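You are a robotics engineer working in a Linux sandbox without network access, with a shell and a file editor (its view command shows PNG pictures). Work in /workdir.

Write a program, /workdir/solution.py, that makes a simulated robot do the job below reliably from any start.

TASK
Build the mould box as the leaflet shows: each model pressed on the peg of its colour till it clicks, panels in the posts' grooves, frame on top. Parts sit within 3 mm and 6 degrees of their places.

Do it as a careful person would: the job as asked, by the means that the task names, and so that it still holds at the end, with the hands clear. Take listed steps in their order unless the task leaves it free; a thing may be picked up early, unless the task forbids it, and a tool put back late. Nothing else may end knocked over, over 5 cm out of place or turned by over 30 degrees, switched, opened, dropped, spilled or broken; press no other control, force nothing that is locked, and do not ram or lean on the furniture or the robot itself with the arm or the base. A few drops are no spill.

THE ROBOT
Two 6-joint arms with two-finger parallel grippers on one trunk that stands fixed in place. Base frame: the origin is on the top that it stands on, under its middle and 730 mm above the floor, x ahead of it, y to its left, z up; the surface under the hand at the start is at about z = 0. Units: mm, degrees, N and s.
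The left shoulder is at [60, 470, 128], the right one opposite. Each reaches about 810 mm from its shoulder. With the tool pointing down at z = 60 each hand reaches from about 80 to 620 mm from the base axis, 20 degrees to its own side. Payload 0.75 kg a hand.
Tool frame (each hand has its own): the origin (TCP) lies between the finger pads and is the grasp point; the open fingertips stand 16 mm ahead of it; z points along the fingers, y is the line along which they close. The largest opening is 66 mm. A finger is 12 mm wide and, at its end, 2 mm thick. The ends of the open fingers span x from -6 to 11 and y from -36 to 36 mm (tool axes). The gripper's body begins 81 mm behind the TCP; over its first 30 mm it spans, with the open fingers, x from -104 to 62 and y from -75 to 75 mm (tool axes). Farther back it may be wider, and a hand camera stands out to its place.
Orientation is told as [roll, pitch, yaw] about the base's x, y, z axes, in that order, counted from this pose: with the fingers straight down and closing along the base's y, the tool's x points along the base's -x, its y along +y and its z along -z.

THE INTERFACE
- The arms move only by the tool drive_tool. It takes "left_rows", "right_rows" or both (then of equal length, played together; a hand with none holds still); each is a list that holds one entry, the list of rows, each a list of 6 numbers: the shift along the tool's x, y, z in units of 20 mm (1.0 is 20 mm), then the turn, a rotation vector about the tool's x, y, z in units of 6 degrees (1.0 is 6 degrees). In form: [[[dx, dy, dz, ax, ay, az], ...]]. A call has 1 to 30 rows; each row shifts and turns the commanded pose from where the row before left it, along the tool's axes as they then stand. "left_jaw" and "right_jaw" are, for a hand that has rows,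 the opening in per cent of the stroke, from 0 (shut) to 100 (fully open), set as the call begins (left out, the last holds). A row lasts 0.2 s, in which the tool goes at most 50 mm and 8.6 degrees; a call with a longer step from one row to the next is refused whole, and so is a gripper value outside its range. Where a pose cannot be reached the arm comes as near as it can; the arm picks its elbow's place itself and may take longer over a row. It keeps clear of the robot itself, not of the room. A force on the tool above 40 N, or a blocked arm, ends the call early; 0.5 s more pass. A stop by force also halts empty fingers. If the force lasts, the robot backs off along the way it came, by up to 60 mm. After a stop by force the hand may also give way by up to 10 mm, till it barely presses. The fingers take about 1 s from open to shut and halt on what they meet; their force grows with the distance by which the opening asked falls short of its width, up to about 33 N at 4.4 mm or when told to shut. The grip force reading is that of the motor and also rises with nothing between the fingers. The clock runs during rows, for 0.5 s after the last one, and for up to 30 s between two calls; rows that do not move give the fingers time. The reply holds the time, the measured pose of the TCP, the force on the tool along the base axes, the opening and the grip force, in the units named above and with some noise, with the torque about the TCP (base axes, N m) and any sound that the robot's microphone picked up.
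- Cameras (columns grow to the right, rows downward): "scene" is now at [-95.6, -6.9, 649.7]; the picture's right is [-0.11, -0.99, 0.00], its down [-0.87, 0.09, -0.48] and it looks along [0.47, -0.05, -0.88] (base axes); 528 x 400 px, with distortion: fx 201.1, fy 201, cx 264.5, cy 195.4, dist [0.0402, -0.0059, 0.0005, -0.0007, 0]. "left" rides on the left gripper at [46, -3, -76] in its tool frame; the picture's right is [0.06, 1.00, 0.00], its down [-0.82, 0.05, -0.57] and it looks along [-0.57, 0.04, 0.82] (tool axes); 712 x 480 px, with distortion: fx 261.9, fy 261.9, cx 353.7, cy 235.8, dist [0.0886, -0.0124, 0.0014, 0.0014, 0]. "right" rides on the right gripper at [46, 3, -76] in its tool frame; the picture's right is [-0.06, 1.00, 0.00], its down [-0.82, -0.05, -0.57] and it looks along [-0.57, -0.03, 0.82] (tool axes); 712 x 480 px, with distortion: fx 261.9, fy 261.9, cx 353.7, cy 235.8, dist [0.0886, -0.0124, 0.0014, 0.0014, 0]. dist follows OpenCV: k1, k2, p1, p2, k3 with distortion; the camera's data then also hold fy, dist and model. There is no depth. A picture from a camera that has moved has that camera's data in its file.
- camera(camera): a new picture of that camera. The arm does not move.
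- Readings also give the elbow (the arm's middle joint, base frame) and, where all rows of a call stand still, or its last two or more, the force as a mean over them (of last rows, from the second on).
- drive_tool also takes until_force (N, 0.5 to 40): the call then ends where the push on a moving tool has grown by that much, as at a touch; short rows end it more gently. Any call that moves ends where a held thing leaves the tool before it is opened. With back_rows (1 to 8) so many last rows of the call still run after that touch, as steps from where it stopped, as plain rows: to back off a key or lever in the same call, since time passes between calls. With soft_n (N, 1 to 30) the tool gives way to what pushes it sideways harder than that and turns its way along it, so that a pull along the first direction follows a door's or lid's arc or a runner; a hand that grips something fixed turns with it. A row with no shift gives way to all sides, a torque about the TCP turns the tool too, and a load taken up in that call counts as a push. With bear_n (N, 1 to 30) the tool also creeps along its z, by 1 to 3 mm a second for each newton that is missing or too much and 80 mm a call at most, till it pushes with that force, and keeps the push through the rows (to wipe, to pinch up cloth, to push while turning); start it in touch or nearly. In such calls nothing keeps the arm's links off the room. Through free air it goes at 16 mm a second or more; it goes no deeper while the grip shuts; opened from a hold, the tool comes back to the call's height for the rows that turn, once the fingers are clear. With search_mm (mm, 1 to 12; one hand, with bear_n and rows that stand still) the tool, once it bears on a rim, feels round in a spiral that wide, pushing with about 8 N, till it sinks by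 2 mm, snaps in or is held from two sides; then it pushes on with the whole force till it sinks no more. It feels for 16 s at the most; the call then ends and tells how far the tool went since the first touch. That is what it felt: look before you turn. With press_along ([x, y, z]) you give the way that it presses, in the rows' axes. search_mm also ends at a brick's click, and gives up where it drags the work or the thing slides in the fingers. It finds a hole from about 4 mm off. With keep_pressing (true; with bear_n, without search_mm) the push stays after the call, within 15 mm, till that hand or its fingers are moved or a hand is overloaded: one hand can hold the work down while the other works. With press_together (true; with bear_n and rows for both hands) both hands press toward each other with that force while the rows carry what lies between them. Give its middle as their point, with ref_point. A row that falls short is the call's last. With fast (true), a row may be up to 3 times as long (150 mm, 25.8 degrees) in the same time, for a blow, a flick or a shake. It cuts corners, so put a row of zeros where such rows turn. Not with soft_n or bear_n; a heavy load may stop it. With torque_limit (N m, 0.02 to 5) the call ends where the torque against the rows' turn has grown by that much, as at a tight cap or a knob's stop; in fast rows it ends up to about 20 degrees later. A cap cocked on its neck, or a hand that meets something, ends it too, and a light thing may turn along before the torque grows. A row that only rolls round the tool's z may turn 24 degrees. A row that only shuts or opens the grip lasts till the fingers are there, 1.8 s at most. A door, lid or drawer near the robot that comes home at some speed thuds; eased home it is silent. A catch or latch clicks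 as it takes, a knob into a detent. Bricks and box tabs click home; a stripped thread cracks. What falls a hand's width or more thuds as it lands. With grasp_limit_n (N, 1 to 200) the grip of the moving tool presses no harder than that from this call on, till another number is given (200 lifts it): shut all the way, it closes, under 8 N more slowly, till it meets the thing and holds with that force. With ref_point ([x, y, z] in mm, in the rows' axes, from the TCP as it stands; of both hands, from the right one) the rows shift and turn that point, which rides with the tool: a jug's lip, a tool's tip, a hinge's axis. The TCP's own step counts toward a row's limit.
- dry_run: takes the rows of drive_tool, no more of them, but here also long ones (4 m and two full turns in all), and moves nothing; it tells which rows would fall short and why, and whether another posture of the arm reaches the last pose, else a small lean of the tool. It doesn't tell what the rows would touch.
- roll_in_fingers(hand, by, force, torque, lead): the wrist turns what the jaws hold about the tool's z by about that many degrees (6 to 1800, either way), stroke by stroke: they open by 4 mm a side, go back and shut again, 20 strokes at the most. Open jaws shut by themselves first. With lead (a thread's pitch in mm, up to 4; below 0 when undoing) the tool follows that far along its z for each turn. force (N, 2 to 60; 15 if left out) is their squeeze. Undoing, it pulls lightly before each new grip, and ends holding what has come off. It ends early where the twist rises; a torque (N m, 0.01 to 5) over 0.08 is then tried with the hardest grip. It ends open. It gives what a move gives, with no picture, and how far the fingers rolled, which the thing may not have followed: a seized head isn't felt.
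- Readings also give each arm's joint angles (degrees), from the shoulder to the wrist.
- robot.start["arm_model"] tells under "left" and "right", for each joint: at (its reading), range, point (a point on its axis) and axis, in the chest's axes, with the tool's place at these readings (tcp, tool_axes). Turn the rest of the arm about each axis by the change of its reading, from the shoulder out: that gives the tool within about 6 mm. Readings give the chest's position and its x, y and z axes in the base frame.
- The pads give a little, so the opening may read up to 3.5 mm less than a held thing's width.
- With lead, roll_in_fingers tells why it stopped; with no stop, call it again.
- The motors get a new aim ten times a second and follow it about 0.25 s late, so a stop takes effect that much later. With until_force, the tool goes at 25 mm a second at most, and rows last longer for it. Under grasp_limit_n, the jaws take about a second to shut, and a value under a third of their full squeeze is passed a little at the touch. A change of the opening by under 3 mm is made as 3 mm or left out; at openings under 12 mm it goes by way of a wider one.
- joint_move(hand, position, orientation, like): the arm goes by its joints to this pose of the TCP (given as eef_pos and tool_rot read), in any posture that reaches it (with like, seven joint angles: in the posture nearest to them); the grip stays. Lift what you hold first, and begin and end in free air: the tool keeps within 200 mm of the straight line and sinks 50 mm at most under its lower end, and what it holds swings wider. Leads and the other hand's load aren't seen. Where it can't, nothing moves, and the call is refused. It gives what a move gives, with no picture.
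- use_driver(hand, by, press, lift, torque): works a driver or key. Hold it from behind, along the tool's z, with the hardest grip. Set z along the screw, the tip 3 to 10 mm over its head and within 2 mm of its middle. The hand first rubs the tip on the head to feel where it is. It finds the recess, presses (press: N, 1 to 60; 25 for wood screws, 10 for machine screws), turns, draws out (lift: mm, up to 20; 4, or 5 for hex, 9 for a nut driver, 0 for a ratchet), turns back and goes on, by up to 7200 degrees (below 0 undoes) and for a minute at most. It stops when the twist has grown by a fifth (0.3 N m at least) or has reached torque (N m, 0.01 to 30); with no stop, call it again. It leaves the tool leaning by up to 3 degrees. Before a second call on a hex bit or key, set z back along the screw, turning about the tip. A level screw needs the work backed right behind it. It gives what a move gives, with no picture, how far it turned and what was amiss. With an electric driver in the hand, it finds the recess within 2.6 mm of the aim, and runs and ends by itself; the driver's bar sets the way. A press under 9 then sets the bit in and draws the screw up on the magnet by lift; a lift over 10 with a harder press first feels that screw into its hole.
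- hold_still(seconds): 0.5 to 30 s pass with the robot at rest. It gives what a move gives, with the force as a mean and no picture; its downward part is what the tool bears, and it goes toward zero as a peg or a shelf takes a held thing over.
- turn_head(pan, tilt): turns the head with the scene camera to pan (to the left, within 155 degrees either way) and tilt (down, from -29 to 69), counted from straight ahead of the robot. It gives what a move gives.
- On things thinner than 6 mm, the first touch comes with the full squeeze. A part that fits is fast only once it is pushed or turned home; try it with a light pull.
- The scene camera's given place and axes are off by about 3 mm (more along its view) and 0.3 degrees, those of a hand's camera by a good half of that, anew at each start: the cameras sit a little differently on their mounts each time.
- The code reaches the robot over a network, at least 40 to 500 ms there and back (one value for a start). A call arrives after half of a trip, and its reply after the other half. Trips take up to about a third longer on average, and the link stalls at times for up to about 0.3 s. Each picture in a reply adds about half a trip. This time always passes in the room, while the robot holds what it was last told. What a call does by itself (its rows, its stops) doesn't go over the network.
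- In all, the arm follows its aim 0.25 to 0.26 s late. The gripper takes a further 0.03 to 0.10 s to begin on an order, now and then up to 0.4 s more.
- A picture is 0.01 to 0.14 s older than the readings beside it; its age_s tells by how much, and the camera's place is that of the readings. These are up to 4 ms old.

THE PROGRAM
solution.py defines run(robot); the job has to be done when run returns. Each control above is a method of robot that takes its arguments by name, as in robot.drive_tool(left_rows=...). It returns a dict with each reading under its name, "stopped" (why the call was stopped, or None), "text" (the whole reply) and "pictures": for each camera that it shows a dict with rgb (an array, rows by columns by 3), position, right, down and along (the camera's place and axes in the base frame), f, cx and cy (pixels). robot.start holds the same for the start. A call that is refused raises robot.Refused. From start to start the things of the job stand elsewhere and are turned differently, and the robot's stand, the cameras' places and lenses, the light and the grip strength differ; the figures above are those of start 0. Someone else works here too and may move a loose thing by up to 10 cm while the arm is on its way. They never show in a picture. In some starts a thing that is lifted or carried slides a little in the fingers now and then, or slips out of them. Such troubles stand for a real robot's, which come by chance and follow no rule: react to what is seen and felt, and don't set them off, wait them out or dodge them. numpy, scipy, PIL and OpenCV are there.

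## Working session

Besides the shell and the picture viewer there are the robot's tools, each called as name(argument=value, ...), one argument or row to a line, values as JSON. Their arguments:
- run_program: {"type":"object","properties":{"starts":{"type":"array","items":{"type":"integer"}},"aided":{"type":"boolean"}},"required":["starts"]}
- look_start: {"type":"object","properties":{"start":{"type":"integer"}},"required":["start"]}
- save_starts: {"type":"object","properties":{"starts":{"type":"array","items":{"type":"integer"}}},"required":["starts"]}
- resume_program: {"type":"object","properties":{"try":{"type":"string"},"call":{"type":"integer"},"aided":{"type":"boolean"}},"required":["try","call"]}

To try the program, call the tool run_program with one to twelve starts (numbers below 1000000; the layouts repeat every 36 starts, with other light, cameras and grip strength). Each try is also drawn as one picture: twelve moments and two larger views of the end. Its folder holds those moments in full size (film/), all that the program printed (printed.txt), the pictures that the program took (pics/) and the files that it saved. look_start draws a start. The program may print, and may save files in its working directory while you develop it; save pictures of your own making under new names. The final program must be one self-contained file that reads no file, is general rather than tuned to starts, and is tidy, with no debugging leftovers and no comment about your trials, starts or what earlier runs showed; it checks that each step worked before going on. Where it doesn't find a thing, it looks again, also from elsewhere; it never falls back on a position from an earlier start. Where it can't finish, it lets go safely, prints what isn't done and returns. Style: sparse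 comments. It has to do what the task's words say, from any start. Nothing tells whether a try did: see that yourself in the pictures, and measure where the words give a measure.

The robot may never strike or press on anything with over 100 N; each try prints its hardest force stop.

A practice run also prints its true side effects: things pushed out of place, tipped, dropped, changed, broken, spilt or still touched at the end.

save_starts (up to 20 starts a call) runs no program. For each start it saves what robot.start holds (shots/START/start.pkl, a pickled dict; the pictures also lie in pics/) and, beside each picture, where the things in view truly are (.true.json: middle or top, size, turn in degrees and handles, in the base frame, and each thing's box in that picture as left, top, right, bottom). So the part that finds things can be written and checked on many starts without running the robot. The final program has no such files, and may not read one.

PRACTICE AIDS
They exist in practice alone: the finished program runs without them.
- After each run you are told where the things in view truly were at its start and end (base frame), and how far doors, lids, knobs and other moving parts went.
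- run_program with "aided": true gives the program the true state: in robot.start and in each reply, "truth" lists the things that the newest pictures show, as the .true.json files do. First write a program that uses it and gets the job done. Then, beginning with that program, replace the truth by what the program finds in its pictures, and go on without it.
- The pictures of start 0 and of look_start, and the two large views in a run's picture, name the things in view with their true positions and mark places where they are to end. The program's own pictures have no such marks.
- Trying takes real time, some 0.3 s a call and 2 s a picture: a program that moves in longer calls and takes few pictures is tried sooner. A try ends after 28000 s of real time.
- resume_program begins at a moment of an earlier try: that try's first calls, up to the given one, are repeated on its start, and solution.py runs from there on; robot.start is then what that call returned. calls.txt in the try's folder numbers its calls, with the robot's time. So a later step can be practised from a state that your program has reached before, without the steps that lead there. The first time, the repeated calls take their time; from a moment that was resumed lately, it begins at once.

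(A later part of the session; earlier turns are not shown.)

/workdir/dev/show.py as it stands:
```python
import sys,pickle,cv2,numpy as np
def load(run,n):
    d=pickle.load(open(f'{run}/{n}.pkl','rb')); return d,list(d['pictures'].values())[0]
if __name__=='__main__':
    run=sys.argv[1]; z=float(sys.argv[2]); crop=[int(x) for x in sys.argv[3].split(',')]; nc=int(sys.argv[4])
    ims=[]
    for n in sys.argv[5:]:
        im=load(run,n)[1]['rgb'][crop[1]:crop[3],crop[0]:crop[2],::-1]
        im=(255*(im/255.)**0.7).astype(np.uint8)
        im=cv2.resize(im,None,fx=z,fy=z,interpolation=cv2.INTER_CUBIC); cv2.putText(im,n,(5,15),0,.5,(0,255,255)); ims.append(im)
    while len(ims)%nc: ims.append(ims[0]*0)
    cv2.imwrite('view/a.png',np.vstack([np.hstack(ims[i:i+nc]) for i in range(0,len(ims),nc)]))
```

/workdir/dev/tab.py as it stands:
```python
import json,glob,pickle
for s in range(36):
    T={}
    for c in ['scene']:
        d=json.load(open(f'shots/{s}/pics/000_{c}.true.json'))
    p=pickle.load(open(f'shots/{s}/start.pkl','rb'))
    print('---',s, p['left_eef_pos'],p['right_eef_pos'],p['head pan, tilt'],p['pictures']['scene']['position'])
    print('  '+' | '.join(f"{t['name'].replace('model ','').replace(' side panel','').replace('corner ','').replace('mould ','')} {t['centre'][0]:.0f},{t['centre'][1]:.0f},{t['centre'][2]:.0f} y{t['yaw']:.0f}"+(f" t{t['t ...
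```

View /workdir/start0/pics/000_scene.png

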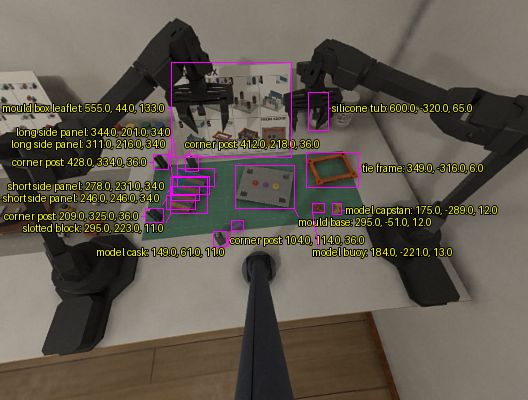

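```bash
cd /workdir; python3 dev/tab.py; cat dev/calfit.py; cat dev/calset.py; cat dev/gbase.py; ls runs/005_start0 runs/008_start16
```

```text
--- 0 [343.2, 87.9, 255.6] [372.9, -189.3, 214.1] [-6.2, 61.6] [-95.6  -6.9 649.7]
  base 295,-51,12 y-107 | post 412,218,36 y-131 | post 104,114,36 y111 | post 209,325,36 y-107 | post 428,334,36 y-104 | short 246,246,34 y-115 | short 278,231,34 y-115 | long 311,216,34 y-115 | long 344,201,34 y-115 | tie frame 349,-316,6 y-82 | buoy 184,-221,13 y39 t90 | cask 149,61,11 y116 t79 | capstan 175,-289,12 y-34 t93 | box leaflet 555,44,133 y-92 | slotted block 295,223,11 y-115 | silicone tub 600,-320,65 y-90
--- 1 [342.0, 92.6, 249.8] [382.6, -227.3, 215.5] [0.3, 55.3] [-8.830e+01  4.000e-01  6.572e+02]
  base 334,-52,12 y-141 | post 122,-23,36 y98 | post 281,340,36 y-9 | post 256,284,36 y139 | post 65,132,36 y153 | short 350,207,34 y-111 | short 383,194,34 y-111 | long 417,181,34 y-111 | long 450,168,34 y-111 | tie frame 402,-263,6 y-3 | buoy 121,-225,13 y-64 t90 | cask 315,-435,11 y-6 t79 | capstan 428,-371,12 y53 t93 | slotted block 400,188,11 y-111 | box leaflet 614,15,133 y-92 | silicone tub 650,-370,65 y-90
--- 2 [341.7, 94.6, 214.0] [356.1, -219.5, 215.7] [-4.3, 59.2] [-92.6  -5.1 652.5]
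  base 319,-39,12 y21 | post 121,-42,36 y79 | post 274,249,36 y79 | post 159,326,36 y146 | post 509,257,36 y18 | short 326,154,34 y-76 | short 361,162,34 y-76 | long 396,170,34 y-76 | long 431,179,34 y-76 | tie frame 373,-381,6 y-130 | buoy 149,-314,13 y145 t90 | cask 151,-246,11 y-113 t79 | capstan 203,-374,12 y154 t93 | slotted block 379,166,11 y-76 | box leaflet 606,-3,133 y-86 | silicone tub 650,-370,65 y-90
--- 3 [343.5, 85.9, 239.4] [363.3, -208.4, 215.2] [-8.3, 64.2] [-99.   -8.9 646.8]
  base 326,-18,12 y-15 | post 223,230,36 y135 | post 165,-78,36 y128 | post 150,213,36 y68 | post 263,293,36 y-28 | short 302,186,34 y-73 | short 336,197,34 y-73 | long 371,208,34 y-73 | long 405,219,34 y-73 | tie frame 408,-265,6 y-105 | buoy 126,-183,13 y117 t90 | cask 156,-376,11 y123 t79 | capstan 284,-275,12 y91 t93 | slotted block 354,202,11 y-73 | box leaflet 617,1,133 y-89 | silicone tub 650,-370,65 y-90
--- 4 [347.3, 70.9, 213.4] [371.7, -192.6, 215.3] [2.0, 65.8] [-100.4    2.1  645.1]
  base 207,-86,12 y-174 | post 286,376,36 y-52 | post 245,303,36 y85 | post 323,27,36 y92 | post 105,275,36 y177 | short 246,221,34 y-83 | short 281,225,34 y-83 | long 317,230,34 y-83 | long 353,234,34 y-83 | tie frame 374,-353,6 y-95 | buoy 15,-132,13 y-2 t90 | cask 296,-213,11 y85 t79 | capstan 355,96,12 y158 t93 | box leaflet 531,-1,133 y-87 | slotted block 299,228,11 y-83 | silicone tub 600,-320,65 y-90
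--- 5 [288.6, 31.5, 261.4] [306.1, -179.2, 239.0] [-8.0, 62.7] [-97.1  -8.9 648.5]
  base 208,-80,12 y73 | post 239,69,36 y168 | post 27,82,36 y84 | post 249,321,36 y-59 | post 168,91,36 y-79 | short 269,172,34 y-90 | short 305,172,34 y-90 | long 341,172,34 y-90 | long 377,172,34 y-90 | tie frame 291,-425,6 y151 | buoy 367,-269,13 y33 t90 | cask 145,-274,11 y60 t79 | capstan 295,-238,12 y-77 t93 | slotted block 323,172,11 y-90 | box leaflet 549,-58,133 y-93 | silicone tub 600,-420,65 y-90
--- 6 [330.1, 128.1, 214.7] [362.5, -208.6, 215.7] [-2.1, 63.2] [-97.1  -2.3 647.9]
  base 332,-46,12 y-19 | post 16,213,36 y-69 | post 434,265,36 y-69 | post 188,203,36 y58 | post 209,263,36 y79 | short 265,211,34 y-88 | short 301,212,34 y-88 | long 337,214,34 y-88 | long 373,215,34 y-88 | tie frame 321,-298,6 y137 | buoy 99,-211,13 y19 t90 | cask 23,-193,11 y-172 t79 | capstan 138,-132,12 y-84 t93 | slotted block 319,213,11 y-88 | box leaflet 565,-4,133 y-91 | silicone tub 600,-320,65 y-90
--- 7 [347.7, 68.8, 213.3] [316.2, -160.1, 214.6] [-9.3, 58.9] [-92.9 -11.  652.9]
  base 350,-122,12 y-16 | post 410,342,36 y-65 | post 551,263,36 y-79 | post 214,214,36 y117 | post 376,79,36 y87 | short 302,233,34 y-108 | short 337,222,34 y-108 | long 371,211,34 y-108 | long 405,199,34 y-108 | tie frame 353,-400,6 y100 | buoy 241,-277,13 y178 t90 | cask 164,-213,11 y-36 t79 | capstan 147,-16,12 y43 t93 | slotted block 354,216,11 y-108 | box leaflet 599,-95,133 y-91 | silicone tub 650,-370,65 y-90
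--- 8 [376.2, 183.2, 214.5] [341.7, -92.6, 214.2] [5.9, 64.5] [-99.    6.3 646.6]
  base 341,-43,12 y-168 | post 212,-219,36 y-86 | post 251,90,36 y32 | post 90,236,36 y5 | post 302,114,36 y-13 | short 224,237,34 y-80 | short 260,243,34 y-80 | long 295,249,34 y-80 | long 331,255,34 y-80 | tie frame 345,-251,6 y95 | buoy 88,-260,13 y-103 t90 | cask 159,-185,11 y25 t79 | capstan 162,68,12 y-175 t93 | slotted block 278,246,11 y-80 | box leaflet 569,-10,133 y-90 | paint pot 612,356,24 y-78
--- 9 [352.3, 39.1, 213.2] [304.0, -182.4, 271.6] [-5.0, 63.1] [-97.3  -5.4 648. ]
  base 216,-69,12 y81 | post 410,149,36 y88 | post 375,-20,36 y-7 | post 394,328,36 y111 | post 59,60,36 y154 | short 249,180,34 y-90 | short 285,180,34 y-90 | long 321,180,34 y-90 | long 357,180,34 y-90 | tie frame 375,-334,6 y6 | buoy 207,-325,13 y38 t90 | cask 402,-171,11 y48 t79 | capstan 217,-425,12 y88 t93 | slotted block 303,180,11 y-90 | box leaflet 569,-10,133 y-90 | silicone tub 600,-320,65 y-90
--- 10 [342.8, 90.1, 213.2] [331.5, -255.1, 286.2] [-3.1, 63.7] [-97.7  -3.4 647.5]
  base 359,-146,12 y-145 | post 203,-82,36 y-31 | post 190,302,36 y65 | post 93,-4,36 y39 | post 443,229,36 y-173 | short 284,218,34 y-98 | short 320,213,34 y-98 | long 356,208,34 y-98 | long 391,204,34 y-98 | tie frame 272,-377,6 y-177 | buoy 107,-234,13 y-154 t90 | cask 150,-170,11 y155 t79 | capstan 261,107,12 y-175 t93 | slotted block 338,211,11 y-98 | box leaflet 603,-90,133 y-93 | silicone tub 650,-370,65 y-90
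--- 11 [344.5, 237.5, 215.9] [345.3, -75.7, 212.9] [-4.4, 65.6] [-100.3   -4.6  645.3]
  base 387,50,12 y7 | post 319,-97,36 y32 | post 144,-104,36 y74 | post 42,132,36 y105 | post 122,285,36 y99 | short 219,237,34 y-63 | short 251,253,34 y-63 | long 283,269,34 y-63 | long 315,285,34 y-63 | tie frame 373,-292,6 y-111 | buoy 416,-103,13 y-86 t90 | cask 315,-161,11 y180 t79 | capstan 214,53,12 y-51 t93 | slotted block 267,261,11 y-63 | box leaflet 616,1,133 y-89 | lamp mast 335,540,27 y-90
--- 12 [348.4, 65.8, 242.2] [322.0, -267.4, 280.1] [-19.7, 60.7] [-98.  -22.2 650.7]
  base 317,-99,12 y87 | post 139,-64,36 y79 | post 268,211,36 y-108 | post 177,88,36 y91 | post 163,28,36 y-27 | short 344,134,34 y-115 | short 377,119,34 y-115 | long 409,104,34 y-115 | long 442,89,34 y-115 | tie frame 236,-428,6 y-59 | buoy 434,-194,13 y9 t90 | cask 190,-137,11 y155 t79 | capstan 445,-16,12 y118 t93 | slotted block 393,111,11 y-115 | box leaflet 617,-56,133 y-91 | silicone tub 650,-370,65 y-90
--- 13 [382.6, 246.4, 215.3] [329.9, -129.3, 214.9] [-7.6, 59.2] [-93.   -9.  652.5]
  base 201,39,12 y-117 | post 399,7,36 y124 | post 442,251,36 y-162 | post 394,349,36 y-43 | post 427,155,36 y50 | short 270,228,34 y-83 | short 306,233,34 y-83 | long 341,237,34 y-83 | long 377,241,34 y-83 | tie frame 275,-210,6 y92 | buoy 139,-243,13 y-154 t90 | cask 414,-251,11 y155 t79 | capstan 88,-309,12 y-12 t93 | slotted block 323,235,11 y-83 | box leaflet 578,-19,133 y-94 | paint pot 662,356,24 y-78
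--- 14 [340.6, 96.2, 213.8] [303.6, -182.2, 293.9] [1.9, 57.0] [-90.    2.3 655.1]
  base 361,-26,12 y90 | post 219,42,36 y77 | post 153,263,36 y-140 | post 453,139,36 y-115 | post 343,350,36 y-130 | short 295,199,34 y-91 | short 331,198,34 y-91 | long 367,198,34 y-91 | long 403,197,34 y-91 | tie frame 332,-281,6 y-172 | buoy 235,-166,13 y22 t90 | cask 125,-14,11 y60 t79 | capstan 99,-252,12 y-99 t93 | slotted block 349,198,11 y-91 | box leaflet 605,-90,133 y-90 | paint pot 662,306,24 y-78
--- 15 [289.6, 15.8, 213.6] [350.4, -299.0, 249.1] [-2.0, 63.6] [-97.7  -2.3 647.5]
  base 298,-27,12 y95 | post 220,363,36 y-178 | post 48,284,36 y-80 | post 94,-18,36 y88 | post 175,79,36 y177 | short 319,201,34 y-88 | short 355,203,34 y-88 | long 391,204,34 y-88 | long 427,205,34 y-88 | tie frame 87,-223,6 y166 | buoy 159,-96,13 y-51 t90 | cask 373,-236,11 y115 t79 | capstan 242,-413,12 y-50 t93 | slotted block 373,203,11 y-88 | box leaflet 543,-96,133 y-89 | silicone tub 600,-370,65 y-90
--- 16 [341.7, 93.8, 212.9] [317.8, -157.0, 213.8] [-11.6, 64.9] [-100.4  -12.3  646. ]
  base 310,-16,12 y-80 | post 435,-57,36 y-92 | post 254,159,36 y30 | post 40,189,36 y26 | post 288,298,36 y-144 | short 312,198,34 y-105 | short 346,189,34 y-105 | long 381,180,34 y-105 | long 416,170,34 y-105 | tie frame 342,-294,6 y-96 | buoy 222,-401,13 y-73 t90 | cask 180,-195,11 y-69 t79 | capstan 233,-179,12 y-136 t93 | slotted block 364,184,11 y-105 | box leaflet 598,-88,133 y-87 | silicone tub 650,-370,65 y-90
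--- 17 [333.1, 120.1, 214.4] [303.2, -183.8, 268.5] [-9.0, 62.3] [-96.9 -10.  648.9]
  base 318,-77,12 y-76 | post 291,128,36 y-118 | post 213,70,36 y-35 | post 427,96,36 y-61 | post 142,246,36 y-109 | short 312,225,34 y-71 | short 346,237,34 y-71 | long 380,248,34 y-71 | long 414,260,34 y-71 | tie frame 277,-357,6 y-128 | buoy 17,-335,13 y8 t90 | cask 156,-124,11 y127 t79 | capstan 147,-51,12 y-176 t93 | slotted block 363,243,11 y-71 | box leaflet 567,-41,133 y-90 | silicone tub 600,-320,65 y-90
--- 18 [341.3, 95.5, 214.0] [345.2, -236.5, 251.5] [-3.9, 65.1] [-99.5  -4.1 645.9]
  base 346,17,12 y-106 | post 388,324,36 y67 | post 110,-42,36 y-67 | post 52,123,36 y-70 | post 401,375,36 y125 | short 191,218,34 y-66 | short 224,232,34 y-66 | long 257,247,34 y-66 | long 289,262,34 y-66 | tie frame 329,-366,6 y38 | buoy -17,-249,13 y-169 t90 | cask 217,-160,11 y-69 t79 | capstan 339,-219,12 y5 t93 | box leaflet 566,-1,133 y-90 | slotted block 240,240,11 y-66 | silicone tub 600,-320,65 y-90
--- 19 [344.6, 82.4, 213.9] [325.7, -139.4, 248.0] [2.3, 59.9] [-93.4   2.7 651.7]
  base 375,-16,12 y-137 | post 258,356,36 y61 | post 117,191,36 y148 | post 483,225,36 y25 | post 106,306,36 y-118 | short 275,194,34 y-83 | short 310,198,34 y-83 | long 346,202,34 y-83 | long 382,206,34 y-83 | tie frame 403,-309,6 y84 | buoy 208,-63,13 y-8 t90 | cask 113,-52,11 y48 t79 | capstan 117,-256,12 y15 t93 | slotted block 328,200,11 y-83 | box leaflet 620,-29,133 y-91 | silicone tub 650,-320,65 y-90
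--- 20 [352.5, 38.7, 213.2] [356.4, -219.2, 215.6] [-17.9, 53.1] [-89.5 -22.8 660.1]
  base 373,-89,12 y67 | post 260,82,36 y-69 | post 207,-58,36 y-112 | post 196,119,36 y-165 | post 308,111,36 y12 | short 298,191,34 y-89 | short 334,192,34 y-89 | long 370,192,34 y-89 | long 406,193,34 y-89 | tie frame 362,-370,6 y48 | buoy 213,-431,13 y-67 t90 | cask 123,-76,11 y-145 t79 | capstan 143,-200,12 y-53 t93 | slotted block 352,192,11 y-89 | box leaflet 601,-63,133 y-92 | silicone tub 650,-370,65 y-90
--- 21 [351.2, 48.5, 213.1] [448.5, -358.9, 214.9] [3.4, 55.7] [-88.8   4.3 656.7]
  base 334,-25,12 y-26 | post 177,77,36 y-149 | post 140,-64,36 y140 | post 219,136,36 y-83 | post 62,323,36 y124 | short 232,270,34 y-96 | short 268,266,34 y-96 | long 303,262,34 y-96 | long 339,258,34 y-96 | tie frame 425,-342,6 y128 | buoy 143,-237,13 y118 t90 | cask 369,-171,11 y131 t79 | capstan 148,-341,12 y-107 t93 | silicone tub 650,-320,65 y-90 | silicone tub 650,-420,65 y-90 | box leaflet 612,78,133 y-87
--- 22 [325.6, 140.4, 259.1] [316.4, -159.5, 267.8] [-1.2, 56.8] [-89.8  -1.5 655.5]
  base 358,-28,12 y-56 | post 75,70,36 y170 | post 459,192,36 y75 | post 156,17,36 y7 | post 177,371,36 y-170 | short 256,230,34 y-104 | short 291,221,34 y-104 | long 326,212,34 y-104 | long 360,203,34 y-104 | tie frame 244,-296,6 y-84 | buoy 426,-465,13 y-109 t90 | cask 357,-437,11 y92 t79 | capstan 81,-20,12 y110 t93 | slotted block 308,217,11 y-104 | box leaflet 593,-85,133 y-89 | lamp mast 335,490,27 y-90
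--- 23 [329.2, 132.0, 214.8] [362.6, -209.4, 215.3] [6.1, 59.3] [-92.9   7.2 652.4]
  base 180,30,12 y-92 | post 186,217,36 y59 | post 363,16,36 y2 | post 66,217,36 y-167 | post 181,371,36 y125 | short 289,202,34 y-62 | short 321,218,34 y-62 | long 353,235,34 y-62 | long 385,252,34 y-62 | tie frame 292,-319,6 y7 | buoy 370,-47,13 y-59 t90 | cask 115,-176,11 y82 t79 | capstan 262,-217,12 y-171 t93 | slotted block 337,227,11 y-62 | box leaflet 553,-45,133 y-89 | silicone tub 600,-320,65 y-90
--- 24 [349.4, 60.3, 214.1] [315.5, -160.9, 214.9] [-5.6, 58.0] [-91.5  -6.7 653.9]
  base 300,-63,12 y96 | post 415,36,36 y119 | post 460,-37,36 y-167 | post 210,282,36 y26 | post 134,348,36 y-57 | short 294,159,34 y-102 | short 330,152,34 y-102 | long 365,145,34 y-102 | long 400,138,34 y-102 | tie frame 271,-375,6 y-58 | buoy 107,-142,13 y-151 t90 | cask 144,-67,11 y96 t79 | capstan 170,-165,12 y-168 t93 | slotted block 347,149,11 y-102 | box leaflet 615,-54,133 y-88 | silicone tub 650,-370,65 y-90
--- 25 [335.6, 113.6, 213.3] [378.7, -252.9, 214.2] [-4.9, 65.9] [-100.7   -5.1  645. ]
  base 342,-31,12 y-81 | post 122,307,36 y43 | post 434,221,36 y-31 | post 375,252,36 y70 | post 168,14,36 y-102 | short 216,160,34 y-90 | short 252,160,34 y-90 | long 288,159,34 y-90 | long 324,159,34 y-90 | tie frame 427,-416,6 y126 | buoy 263,-275,13 y-162 t90 | cask 203,-206,11 y57 t79 | capstan 162,-136,12 y-36 t93 | slotted block 270,159,11 y-90 | silicone tub 650,-370,65 y-90 | box leaflet 618,-52,133 y-89
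--- 26 [342.6, 89.9, 213.5] [301.5, -186.5, 275.3] [-11.1, 57.2] [-90.3 -13.7 652.8]
  base 312,-36,12 y-88 | post 276,-240,36 y129 | post 456,72,36 y-28 | post 189,-75,36 y-54 | post 432,304,36 y-90 | short 353,189,34 y-90 | short 389,189,34 y-90 | long 425,189,34 y-90 | long 461,189,34 y-90 | tie frame 376,-380,6 y-62 | buoy 189,-192,13 y-94 t90 | cask 437,-52,11 y-69 t79 | capstan 135,-85,12 y145 t93 | slotted block 407,189,11 y-90 | box leaflet 598,-81,133 y-92 | paint pot 662,306,24 y-78
--- 27 [344.8, 82.4, 213.9] [366.3, -201.7, 215.3] [0.2, 63.8] [-9.780e+01  3.000e-01  6.473e+02]
  base 311,-5,12 y134 | post 140,-138,36 y-137 | post 103,18,36 y62 | post 158,105,36 y-44 | post 270,402,36 y-172 | short 333,259,34 y-95 | short 368,256,34 y-95 | long 404,252,34 y-95 | long 440,249,34 y-95 | tie frame 324,-240,6 y150 | buoy 67,-293,13 y38 t90 | cask 140,-225,11 y-85 t79 | capstan 224,-380,12 y7 t93 | slotted block 386,254,11 y-95 | box leaflet 567,-26,133 y-89 | silicone tub 600,-320,65 y-90
--- 28 [322.9, 146.3, 215.1] [369.1, -197.1, 215.0] [-1.7, 64.9] [-99.2  -1.9 646.1]
  base 219,17,12 y137 | post 284,435,36 y-72 | post 191,243,36 y-75 | post 61,310,36 y-178 | post 159,287,36 y150 | short 295,233,34 y-99 | short 330,227,34 y-99 | long 366,222,34 y-99 | long 402,217,34 y-99 | tie frame 261,-357,6 y-166 | buoy 398,-115,13 y-141 t90 | cask 333,-183,11 y76 t79 | capstan 107,-213,12 y129 t93 | slotted block 348,225,11 y-99 | box leaflet 560,56,133 y-90 | silicone tub 600,-320,65 y-90
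--- 29 [353.0, 33.9, 211.8] [339.1, -244.9, 257.8] [2.5, 49.7] [-82.8   3.4 664.5]
  base 269,-74,12 y-89 | post 433,-160,36 y-34 | post 430,-34,36 y-24 | post 140,-46,36 y-50 | post 245,310,36 y36 | short 308,101,34 y-55 | short 337,122,34 y-55 | long 367,143,34 y-55 | long 396,164,34 y-55 | tie frame 353,-333,6 y-77 | buoy 158,-297,13 y127 t90 | cask 118,-358,11 y-79 t79 | capstan 383,-34,12 y-71 t93 | slotted block 352,132,11 y-55 | box leaflet 569,-60,133 y-90 | silicone tub 600,-370,65 y-90
--- 30 [290.2, 9.8, 213.4] [339.2, -313.3, 256.9] [-8.0, 64.0] [-98.6  -8.7 647.1]
  base 338,-119,12 y178 | post 293,-260,36 y-5 | post 492,-44,36 y-46 | post 120,249,36 y76 | post 187,-19,36 y50 | short 345,62,34 y-93 | short 381,59,34 y-93 | long 417,57,34 y-93 | long 453,55,34 y-93 | tie frame 257,-416,6 y-5 | buoy 229,-257,13 y-159 t90 | cask 393,-391,11 y-67 t79 | capstan 457,-330,12 y46 t93 | slotted block 399,58,11 y-93 | box leaflet 619,-160,133 y-90 | silicone tub 650,-470,65 y-90
--- 31 [334.2, 117.3, 214.4] [318.9, -154.9, 215.4] [-3.5, 52.0] [-85.   -4.6 661.5]
  base 386,-70,12 y80 | post 128,109,36 y119 | post 209,63,36 y89 | post 204,184,36 y58 | post 154,297,36 y173 | short 350,180,34 y-104 | short 385,171,34 y-104 | long 420,162,34 y-104 | long 455,153,34 y-104 | tie frame 383,-328,6 y-7 | buoy 259,-88,13 y71 t90 | cask 188,-278,11 y-23 t79 | capstan 173,-113,12 y46 t93 | slotted block 403,166,11 y-104 | box leaflet 619,-60,133 y-90 | silicone tub 650,-370,65 y-90
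--- 32 [336.7, 109.6, 214.1] [307.6, -175.5, 238.0] [-10.0, 66.1] [-101.5  -10.3  644.9]
  base 331,-36,12 y-71 | post 192,-57,36 y-159 | post 394,111,36 y116 | post 49,129,36 y-5 | post 173,187,36 y-80 | short 271,233,34 y-60 | short 303,251,34 y-60 | long 334,269,34 y-60 | long 365,287,34 y-60 | tie frame 432,-296,6 y-146 | buoy 19,-268,13 y-58 t90 | cask 117,2,11 y-78 t79 | capstan 103,-149,12 y-43 t93 | box leaflet 555,61,133 y-89 | slotted block 318,260,11 y-60 | silicone tub 600,-320,65 y-90
--- 33 [353.1, 31.3, 213.0] [292.1, -200.2, 285.3] [-2.6, 55.7] [-88.6  -3.2 656.8]
  base 275,-52,12 y-178 | post 354,89,36 y-158 | post 410,-112,36 y-164 | post 171,126,36 y169 | post 62,240,36 y80 | short 208,269,34 y-107 | short 242,258,34 y-107 | long 277,248,34 y-107 | long 311,238,34 y-107 | tie frame 352,-233,6 y-90 | buoy 120,-276,13 y-34 t90 | cask 113,-158,11 y-174 t79 | capstan 305,-414,12 y-170 t93 | box leaflet 560,-39,133 y-93 | slotted block 260,253,11 y-107 | silicone tub 600,-320,65 y-90
--- 34 [348.3, 65.8, 213.5] [303.7, -182.7, 267.9] [-18.1, 57.3] [-93.8 -21.7 654.8]
  base 344,-109,12 y-178 | post 284,94,36 y141 | post 167,-55,36 y-107 | post 126,60,36 y174 | post 317,48,36 y-1 | short 198,191,34 y-84 | short 233,195,34 y-84 | long 269,199,34 y-84 | long 305,203,34 y-84 | tie frame 274,-301,6 y-160 | buoy 52,-234,13 y67 t90 | cask 249,-461,11 y-13 t79 | capstan 217,17,12 y1 t93 | slotted block 251,197,11 y-84 | box leaflet 561,-77,133 y-92 | paint pot 612,306,24 y-78
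--- 35 [340.4, 99.1, 254.0] [326.8, -136.5, 214.8] [-12.7, 59.8] [-94.7 -14.7 651.9]
  base 187,-86,12 y-66 | post 134,195,36 y-91 | post 327,285,36 y-140 | post 420,275,36 y9 | post 421,59,36 y167 | short 337,179,34 y-92 | short 373,178,34 y-92 | long 409,177,34 y-92 | long 445,176,34 y-92 | tie frame 372,-337,6 y-67 | buoy 180,-413,13 y-70 t90 | cask 218,-326,11 y-53 t79 | capstan 345,0,12 y-26 t93 | slotted block 391,177,11 y-92 | box leaflet 594,14,133 y-86 | silicone tub 650,-370,65 y-90
from lib1 import *
from scipy.optimize import least_squares
D=pickle.load(open('dev/calset.pkl','rb'))
def grav(s,q):
    # gravity torque (N m) about each joint for point masses
    Ls=links(s,q); pts=[(apply(Ls[1],[20,0,220]),.8,1),(apply(Ls[2],[0,0,130]),.6,2),(apply(Ls[3],[0,0,-40]),.4,3),(apply(Ls[5],[-10,0,-110]),.7,5)]
    t=np.zeros(6)
    for i,(T,k) in enumerate(zip(Ls,(2,1,1,2,1,2))):
        a=T[:3,k]*(s if k==2 else 1)
        t[i]=sum(a@np.cross((p-T[:3,3])/1000,[0,0,-9.81*m]) for p,m,j in pts if j>=i)
    return t
for st in (0,3,16):
  for side,s in (('right',1),('left',-1)):
    S=[e for e in D if e['st']==st and e['side']==side and e['n'][0]!='s']
    for e in S:
        d=e['d']; T=pose(Rot.from_euler('xyz',d[side+'_tool_rot'],degrees=True).as_matrix(),d[side+'_eef_pos'])@DOWN
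        e['q']=ik(s,T); e['X']=inv(T)@e['cam']; e['g']=grav(s,e['q']); e['dq']=ik(s,d['C'])-e['q']
    X=S[0]['X']
    def res(x,mode):
        out=[]
        for e in S:
            q=e['q']+x[:6]
            if mode>=1: q=q+x[18:24]*e['g']
            if mode>=2: q=q+x[24:30]*np.tanh(e['g']/.05)
            if mode>=3: q=q+x[30:36]*np.tanh(e['dq']/.1)
            Tb=fk(s,q)@X@twist(x[6:12])@e['Tcb']
            out.append(untwist(inv(e['Twb']@twist(x[12:18]))@Tb)*[1,1,1,4,4,4])
        return np.r_[np.concatenate(out),x[:6]*.1,x[6:12]*[.3,.3,.3,3,3,3],x[12:18]*[3,3,1,100,100,3],x[18:]*.3]
    for mode in range(4):
        r=least_squares(res,np.zeros(36),args=(mode,),loss='soft_l1'); f=r.fun[:6*len(S)].reshape(-1,6)/[1,1,1,4,4,4]
        print(st,side,mode,'rms',f.std(0),'off',r.x[:6], ('g',r.x[18:24]) if mode>=1 else '')
    print('     cam',r.x[6:12],'base',r.x[12:18],'sgn g',r.x[24:30],'back',r.x[30:36])
from v0 import *
import itertools,glob,os
def model(g,T):
    return np.vstack([rect(0,0,95,75,0,30)]+[rect(a*70,b*50,11.5,11.5,0,8) for a in(-1,1) for b in(-1,1)]+[circ(k*38,0,12,.4,30) for k in(-1,0,1)])
E=model(0,0)
def quick(v,T,radii,ok):
    for r in radii:
        q,n,k=match(v,T,E,r,ok); P=E[k,:3]; q=q[k]; n=n[k]
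        s=least_squares(lambda x:np.r_[((v.project(apply(T@twist(x),P))-q)*n).sum(1),x*.05],np.zeros(6),loss='cauchy',f_scale=max(.3,r/6),max_nfev=8)
        T=T@twist(s.x)
    return T,(abs(s.fun[:-6])<.5).mean(),k.sum()
out=[]
for st,(x,y,yaw) in {0:(295,-51,-107),3:(326,-18,-15),16:(310,-16,-80)}.items():
    Twb=pose(rz(yaw),(x,y,14))
    for n in [f'{s}{k}' for s in('right','left') for k in range(22)]+[f's_{k}' for k in range(19)]:
        d,pic=load(f'runs/007_start{st}',n); v=View(pic)
        T=inv(v.T)@Twb; P=np.array([[-38,0,0],[0,0,0],[38,0,0.]]); uv=v.project(apply(T,P)); C=[]
        for c,u in zip('rpy',uv):
            _,_,s_,ce=blob(v,c); ce=ce[1:][s_[1:,4]>25]; C.append([c for c in ce if np.linalg.norm(c-u)<60])
        tr=[np.array(t) for t in itertools.product(*C)]
        if not tr: print(st,n,'none'); continue
        Q=min(tr,key=lambda t:(t-uv).std(0).sum()+.1*np.linalg.norm((t-uv).mean(0)))
        s=least_squares(lambda x:np.r_[(v.project(apply(T@twist(x),P))-Q).ravel(),x*.2],np.zeros(6)); T=T@twist(s.x)
        T,inl,cnt=quick(v,T,[12,8,8,5,3,2,2],notdark(v))
        if inl<.7: print(st,n,'poor',inl,cnt); continue
        out.append(dict(st=st,n=n,side=d['side'],d={k:v for k,v in d.items() if k!='pictures'},cam=v.T,Tcb=T,Twb=Twb,inl=inl))
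pickle.dump(out,open('dev/calset.pkl','wb')); print(len(out))
from v0 import *
run='runs/005_start0'; names=['base0','base1','base2','base3','base4','base5']
Twb=pose(rz(-107),(295,-51,14))
def model(g,T):
    hy,sx,sy,hs,px,rd,zd=g
    return np.vstack([rect(0,0,95,hy,0,30)]+[rect(a*sx,b*sy,hs,hs,0,8) for a in(-1,1) for b in(-1,1)]+[circ(k*px,0,rd,zd,30) for k in(-1,0,1)])
g=[75,70,50,12,36,11.5,0]
vs=[View(load(run,n)[1]) for n in names]; Ts=[]
for v in vs:
    T=inv(v.T)@Twb; P=np.array([[-36,0,0],[0,0,0],[36,0,0.]]); uv=v.project(apply(T,P)); Q=[]
    for c,u in zip('rpy',uv):
        _,_,st,ce=blob(v,c); ce=ce[1:][st[1:,4]>200]; Q.append(ce[np.argmin(np.linalg.norm(ce-u,axis=1))])
    s=least_squares(lambda x:np.r_[(v.project(apply(T@twist(x),P))-Q).ravel(),x*.2],np.zeros(6)); T=T@twist(s.x)
    Ts.append(bundle([v],[T],model,g,[20,20,12,8,5,3],[notdark(v)],False)[0][0])
Ts,g=bundle(vs,Ts,model,g,[4,3,2,2],[notdark(v) for v in vs])
ims=[draw(v,apply(T,model(g,T)[:,:3]),1) for v,T in zip(vs,Ts)]
cv2.imwrite('view/a.png',np.vstack([np.hstack(ims[i:i+2]) for i in (0,2,4)]))
for n,v,T in zip(names,vs,Ts):
    d=load(run,n)[0]; Tt=pose(rpy(*d['right_tool_rot']),d['right_eef_pos']); X=inv(Tt)@v.T
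    Ttrue=Twb@inv(T)@inv(X)
    print(n,np.delete(d['right_joint angles'],2),'dp',Ttrue[:3,3]-Tt[:3,3],'dR',untwist(Ttrue@inv(Tt))[3:],'tool',untwist(inv(Tt)@Ttrue))
runs/005_start0:
base0.pkl
base1.pkl
base2.pkl
base3.pkl
base4.pkl
base5.pkl
buoy0.pkl
buoy1.pkl
buoy2.pkl
calls.txt
cap0.pkl
cap1.pkl
cap2.pkl
cask0.pkl
cask1.pkl
film
film.png
frame0.pkl
frame1.pkl
grip0.pkl
leaf0.pkl
pan0.pkl
pan1.pkl
pics
post1.pkl
post2.pkl
post3.pkl
post4.pkl
post5.pkl
post6.pkl
printed.txt
solution.py

runs/008_start16:
calls.txt
capstan0.pkl
capstan1.pkl
capstan2.pkl
capstan3.pkl
cask0.pkl
cask1.pkl
cask2.pkl
cask3.pkl
film
film.png
grip0.pkl
grip1.pkl
gripR.pkl
log.pkl
pics
printed.txt
solution.py
```

```bash
cd /workdir; python3 dev/show.py runs/005_start0 1 0,0,712,480 2 post1 post2 post3 post4 post5 post6
```

```text
(no output)
```

View /workdir/view/a.png

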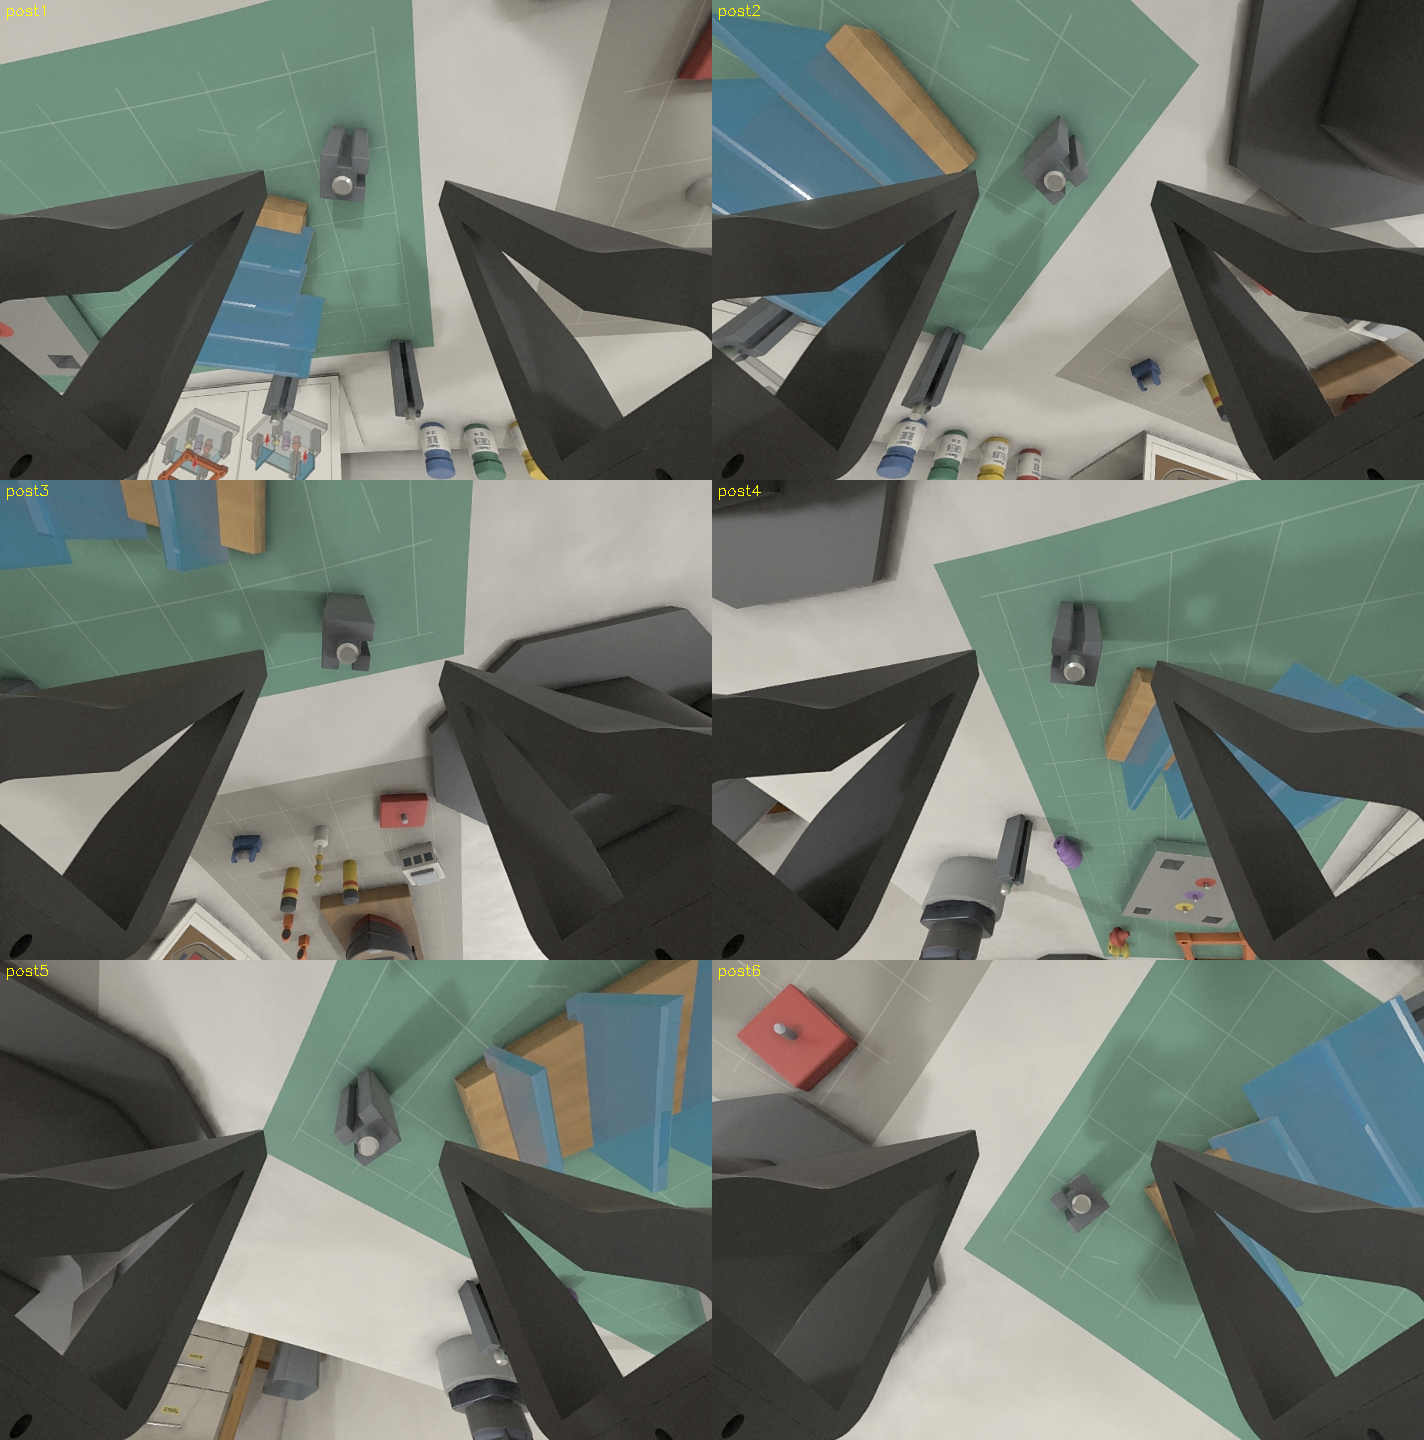

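```bash
cd /workdir; cat dev/lib0.py; python3 - <<'E'
import sys; sys.path.insert(0,'dev')
from v0 import *
ims=[]
C={'post1':(345,165),'post2':(345,162),'post3':(347,152),'post4':(363,163),'post5':(367,157),'post6':(368,243)}
for n,(x,y) in C.items():
    im=load('runs/005_start0',n)[1]['rgb'][y-55:y+55,x-55:x+55,::-1]
    im=(255*np.clip(im/160.,0,1)**0.7).astype(np.uint8)
    ims.append(cv2.resize(im,None,fx=4.5,fy=4.5,interpolation=cv2.INTER_CUBIC))
cv2.imwrite('view/a.png',np.vstack([np.hstack(ims[:3]),np.hstack(ims[3:])]))
E
```

```text
import numpy as np, cv2, pickle
from scipy.spatial.transform import Rotation as Rot
R0=np.diag([-1.,1,-1])
def rpy(r,p,y): return Rot.from_euler('xyz',[r,p,y],degrees=True).as_matrix()@R0
def torpy(R): return Rot.from_matrix(R@R0).as_euler('xyz',degrees=True)
LOG=[]
class Arm:
    def __init__(s,robot,side):
        s.robot,s.side=robot,side
        s.read(robot.start); s.cp,s.cR=s.p.copy(),s.R.copy()
    def read(s,r):
        s.r=r; s.p=np.array(r[s.side+'_eef_pos'],float); s.R=rpy(*r[s.side+'_tool_rot'])
    def rows(s,p,R,v=30,w=7):
        rv=Rot.from_matrix(s.cR.T@R).as_rotvec(degrees=True)
        n=int(max(1,np.ceil(np.linalg.norm(p-s.cp)/v),np.ceil(np.linalg.norm(rv)/w)))
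        out=[]
        for i in range(n):
            Ri=s.cR@Rot.from_rotvec(rv*i/n,degrees=True).as_matrix()
            out.append([*(Ri.T@(p-s.cp)/n/20),*(rv/n/6)])
        return [[float(x) for x in r] for r in out]
    def drive(s,rows,jaw=None,**k):
        a={s.side+'_rows':[rows]}
        if jaw is not None: a[s.side+'_jaw']=jaw
        r=s.robot.drive_tool(**a,**k); s.read(r); return r
    def go(s,p,R,v=30,w=7,jaw=None,**k):
        p=np.array(p,float)
        q=ik(s.side,p,R)
        if q is None or (q<LIM[:,0]).any() or (q>LIM[:,1]).any():
            print('UNREACHABLE',p,torpy(R),q); return s.r
        rows=s.rows(p,R,v,w)
        for i in range(0,len(rows),30):
            r=s.drive(rows[i:i+30],jaw,**k)
        s.cp,s.cR=p.copy(),R.copy()
        print(s.side,'t',r['time'],'cmd',p.round(1),torpy(R).round(1),'err',(s.p-p).round(1),Rot.from_matrix(s.R@R.T).as_rotvec(degrees=True).round(1),'F',r[s.side+'_force'],r['stopped'],list(r['pictures']))
        return r
    def snap(s,name,cam=None):
        r=s.robot.camera(camera=cam or s.side)
        pickle.dump({**s.r,'pictures':r['pictures']},open(name+'.pkl','wb'))
        return r
def things(r):
    return r['truth']
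def rx(a): return Rot.from_euler('x',a,degrees=True).as_matrix()
def ry(a): return Rot.from_euler('y',a,degrees=True).as_matrix()
def rz(a): return Rot.from_euler('z',a,degrees=True).as_matrix()
L1,L2,L3,OFF=305.94,300.,199.7,11.31
LIM=np.array([[-175,175],[-104,70],[2,178],[-175,175],[-105,126],[-175,175]])
def fk(side,q):
    s=1 if side=='right' else -1
    S=np.array([60,-470.*s,128])
    A=rz(s*q[0]); B=A@ry(q[1]+q[2])
    w=S+A@ry(q[1]+OFF)@[0,0,L1]+B@[0,0,L2]
    R=B@rz(s*q[3])@ry(q[4])@rz(s*q[5])
    return w+R[:,2]*L3,R
def ik(side,p,R):
    s=1 if side=='right' else -1
    d=np.array(p)-R[:,2]*L3-[60,-470.*s,128]
    D=np.linalg.norm(d)
    if D>L1+L2: return None
    az=np.degrees(np.arctan2(d[1],d[0]))
    b=np.degrees(np.arccos((D*D-L1*L1-L2*L2)/(2*L1*L2)))
    a=np.degrees(np.arctan2(np.hypot(*d[:2]),d[2])-np.arctan2(L2*np.sin(np.radians(b)),L1+L2*np.cos(np.radians(b))))
    q1,q2=a-OFF,b+OFF
    M=(rz(az)@ry(q1+q2)).T@R
    e=Rot.from_matrix(M).as_euler('ZYZ',degrees=True)
    return np.array([s*az,q1,q2,s*e[0],e[1],s*e[2]])
```

View /workdir/view/a.png

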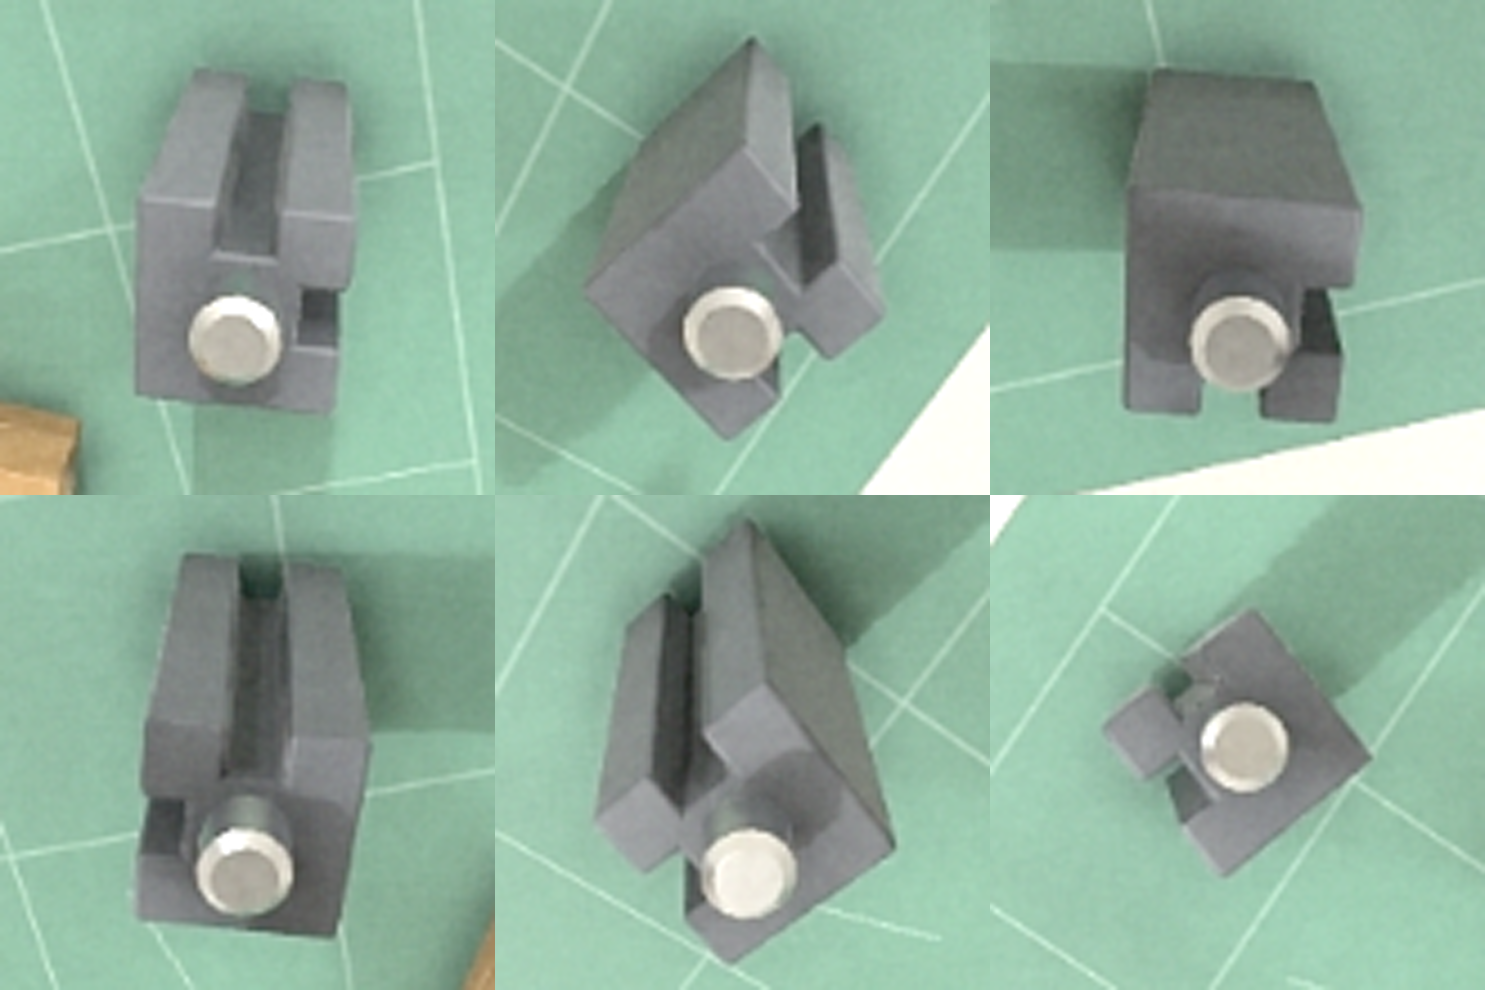

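```bash
cd /workdir; python3 dev/show.py runs/008_start16 1 0,0,712,480 2 grip0 grip1; cp view/a.png view/b.png; python3 dev/show.py runs/006_start0 1 0,100,712,480 2 fr100 fr70 fr40 fr20 fr0 fl40; python3 - <<'E'
import cv2,numpy as np
a=cv2.imread('/workdir/view/a.png'); b=cv2.imread('/workdir/view/b.png')
cv2.imwrite('/workdir/view/a.png',np.vstack([b,a]))
E
```

```text
(no output)
```

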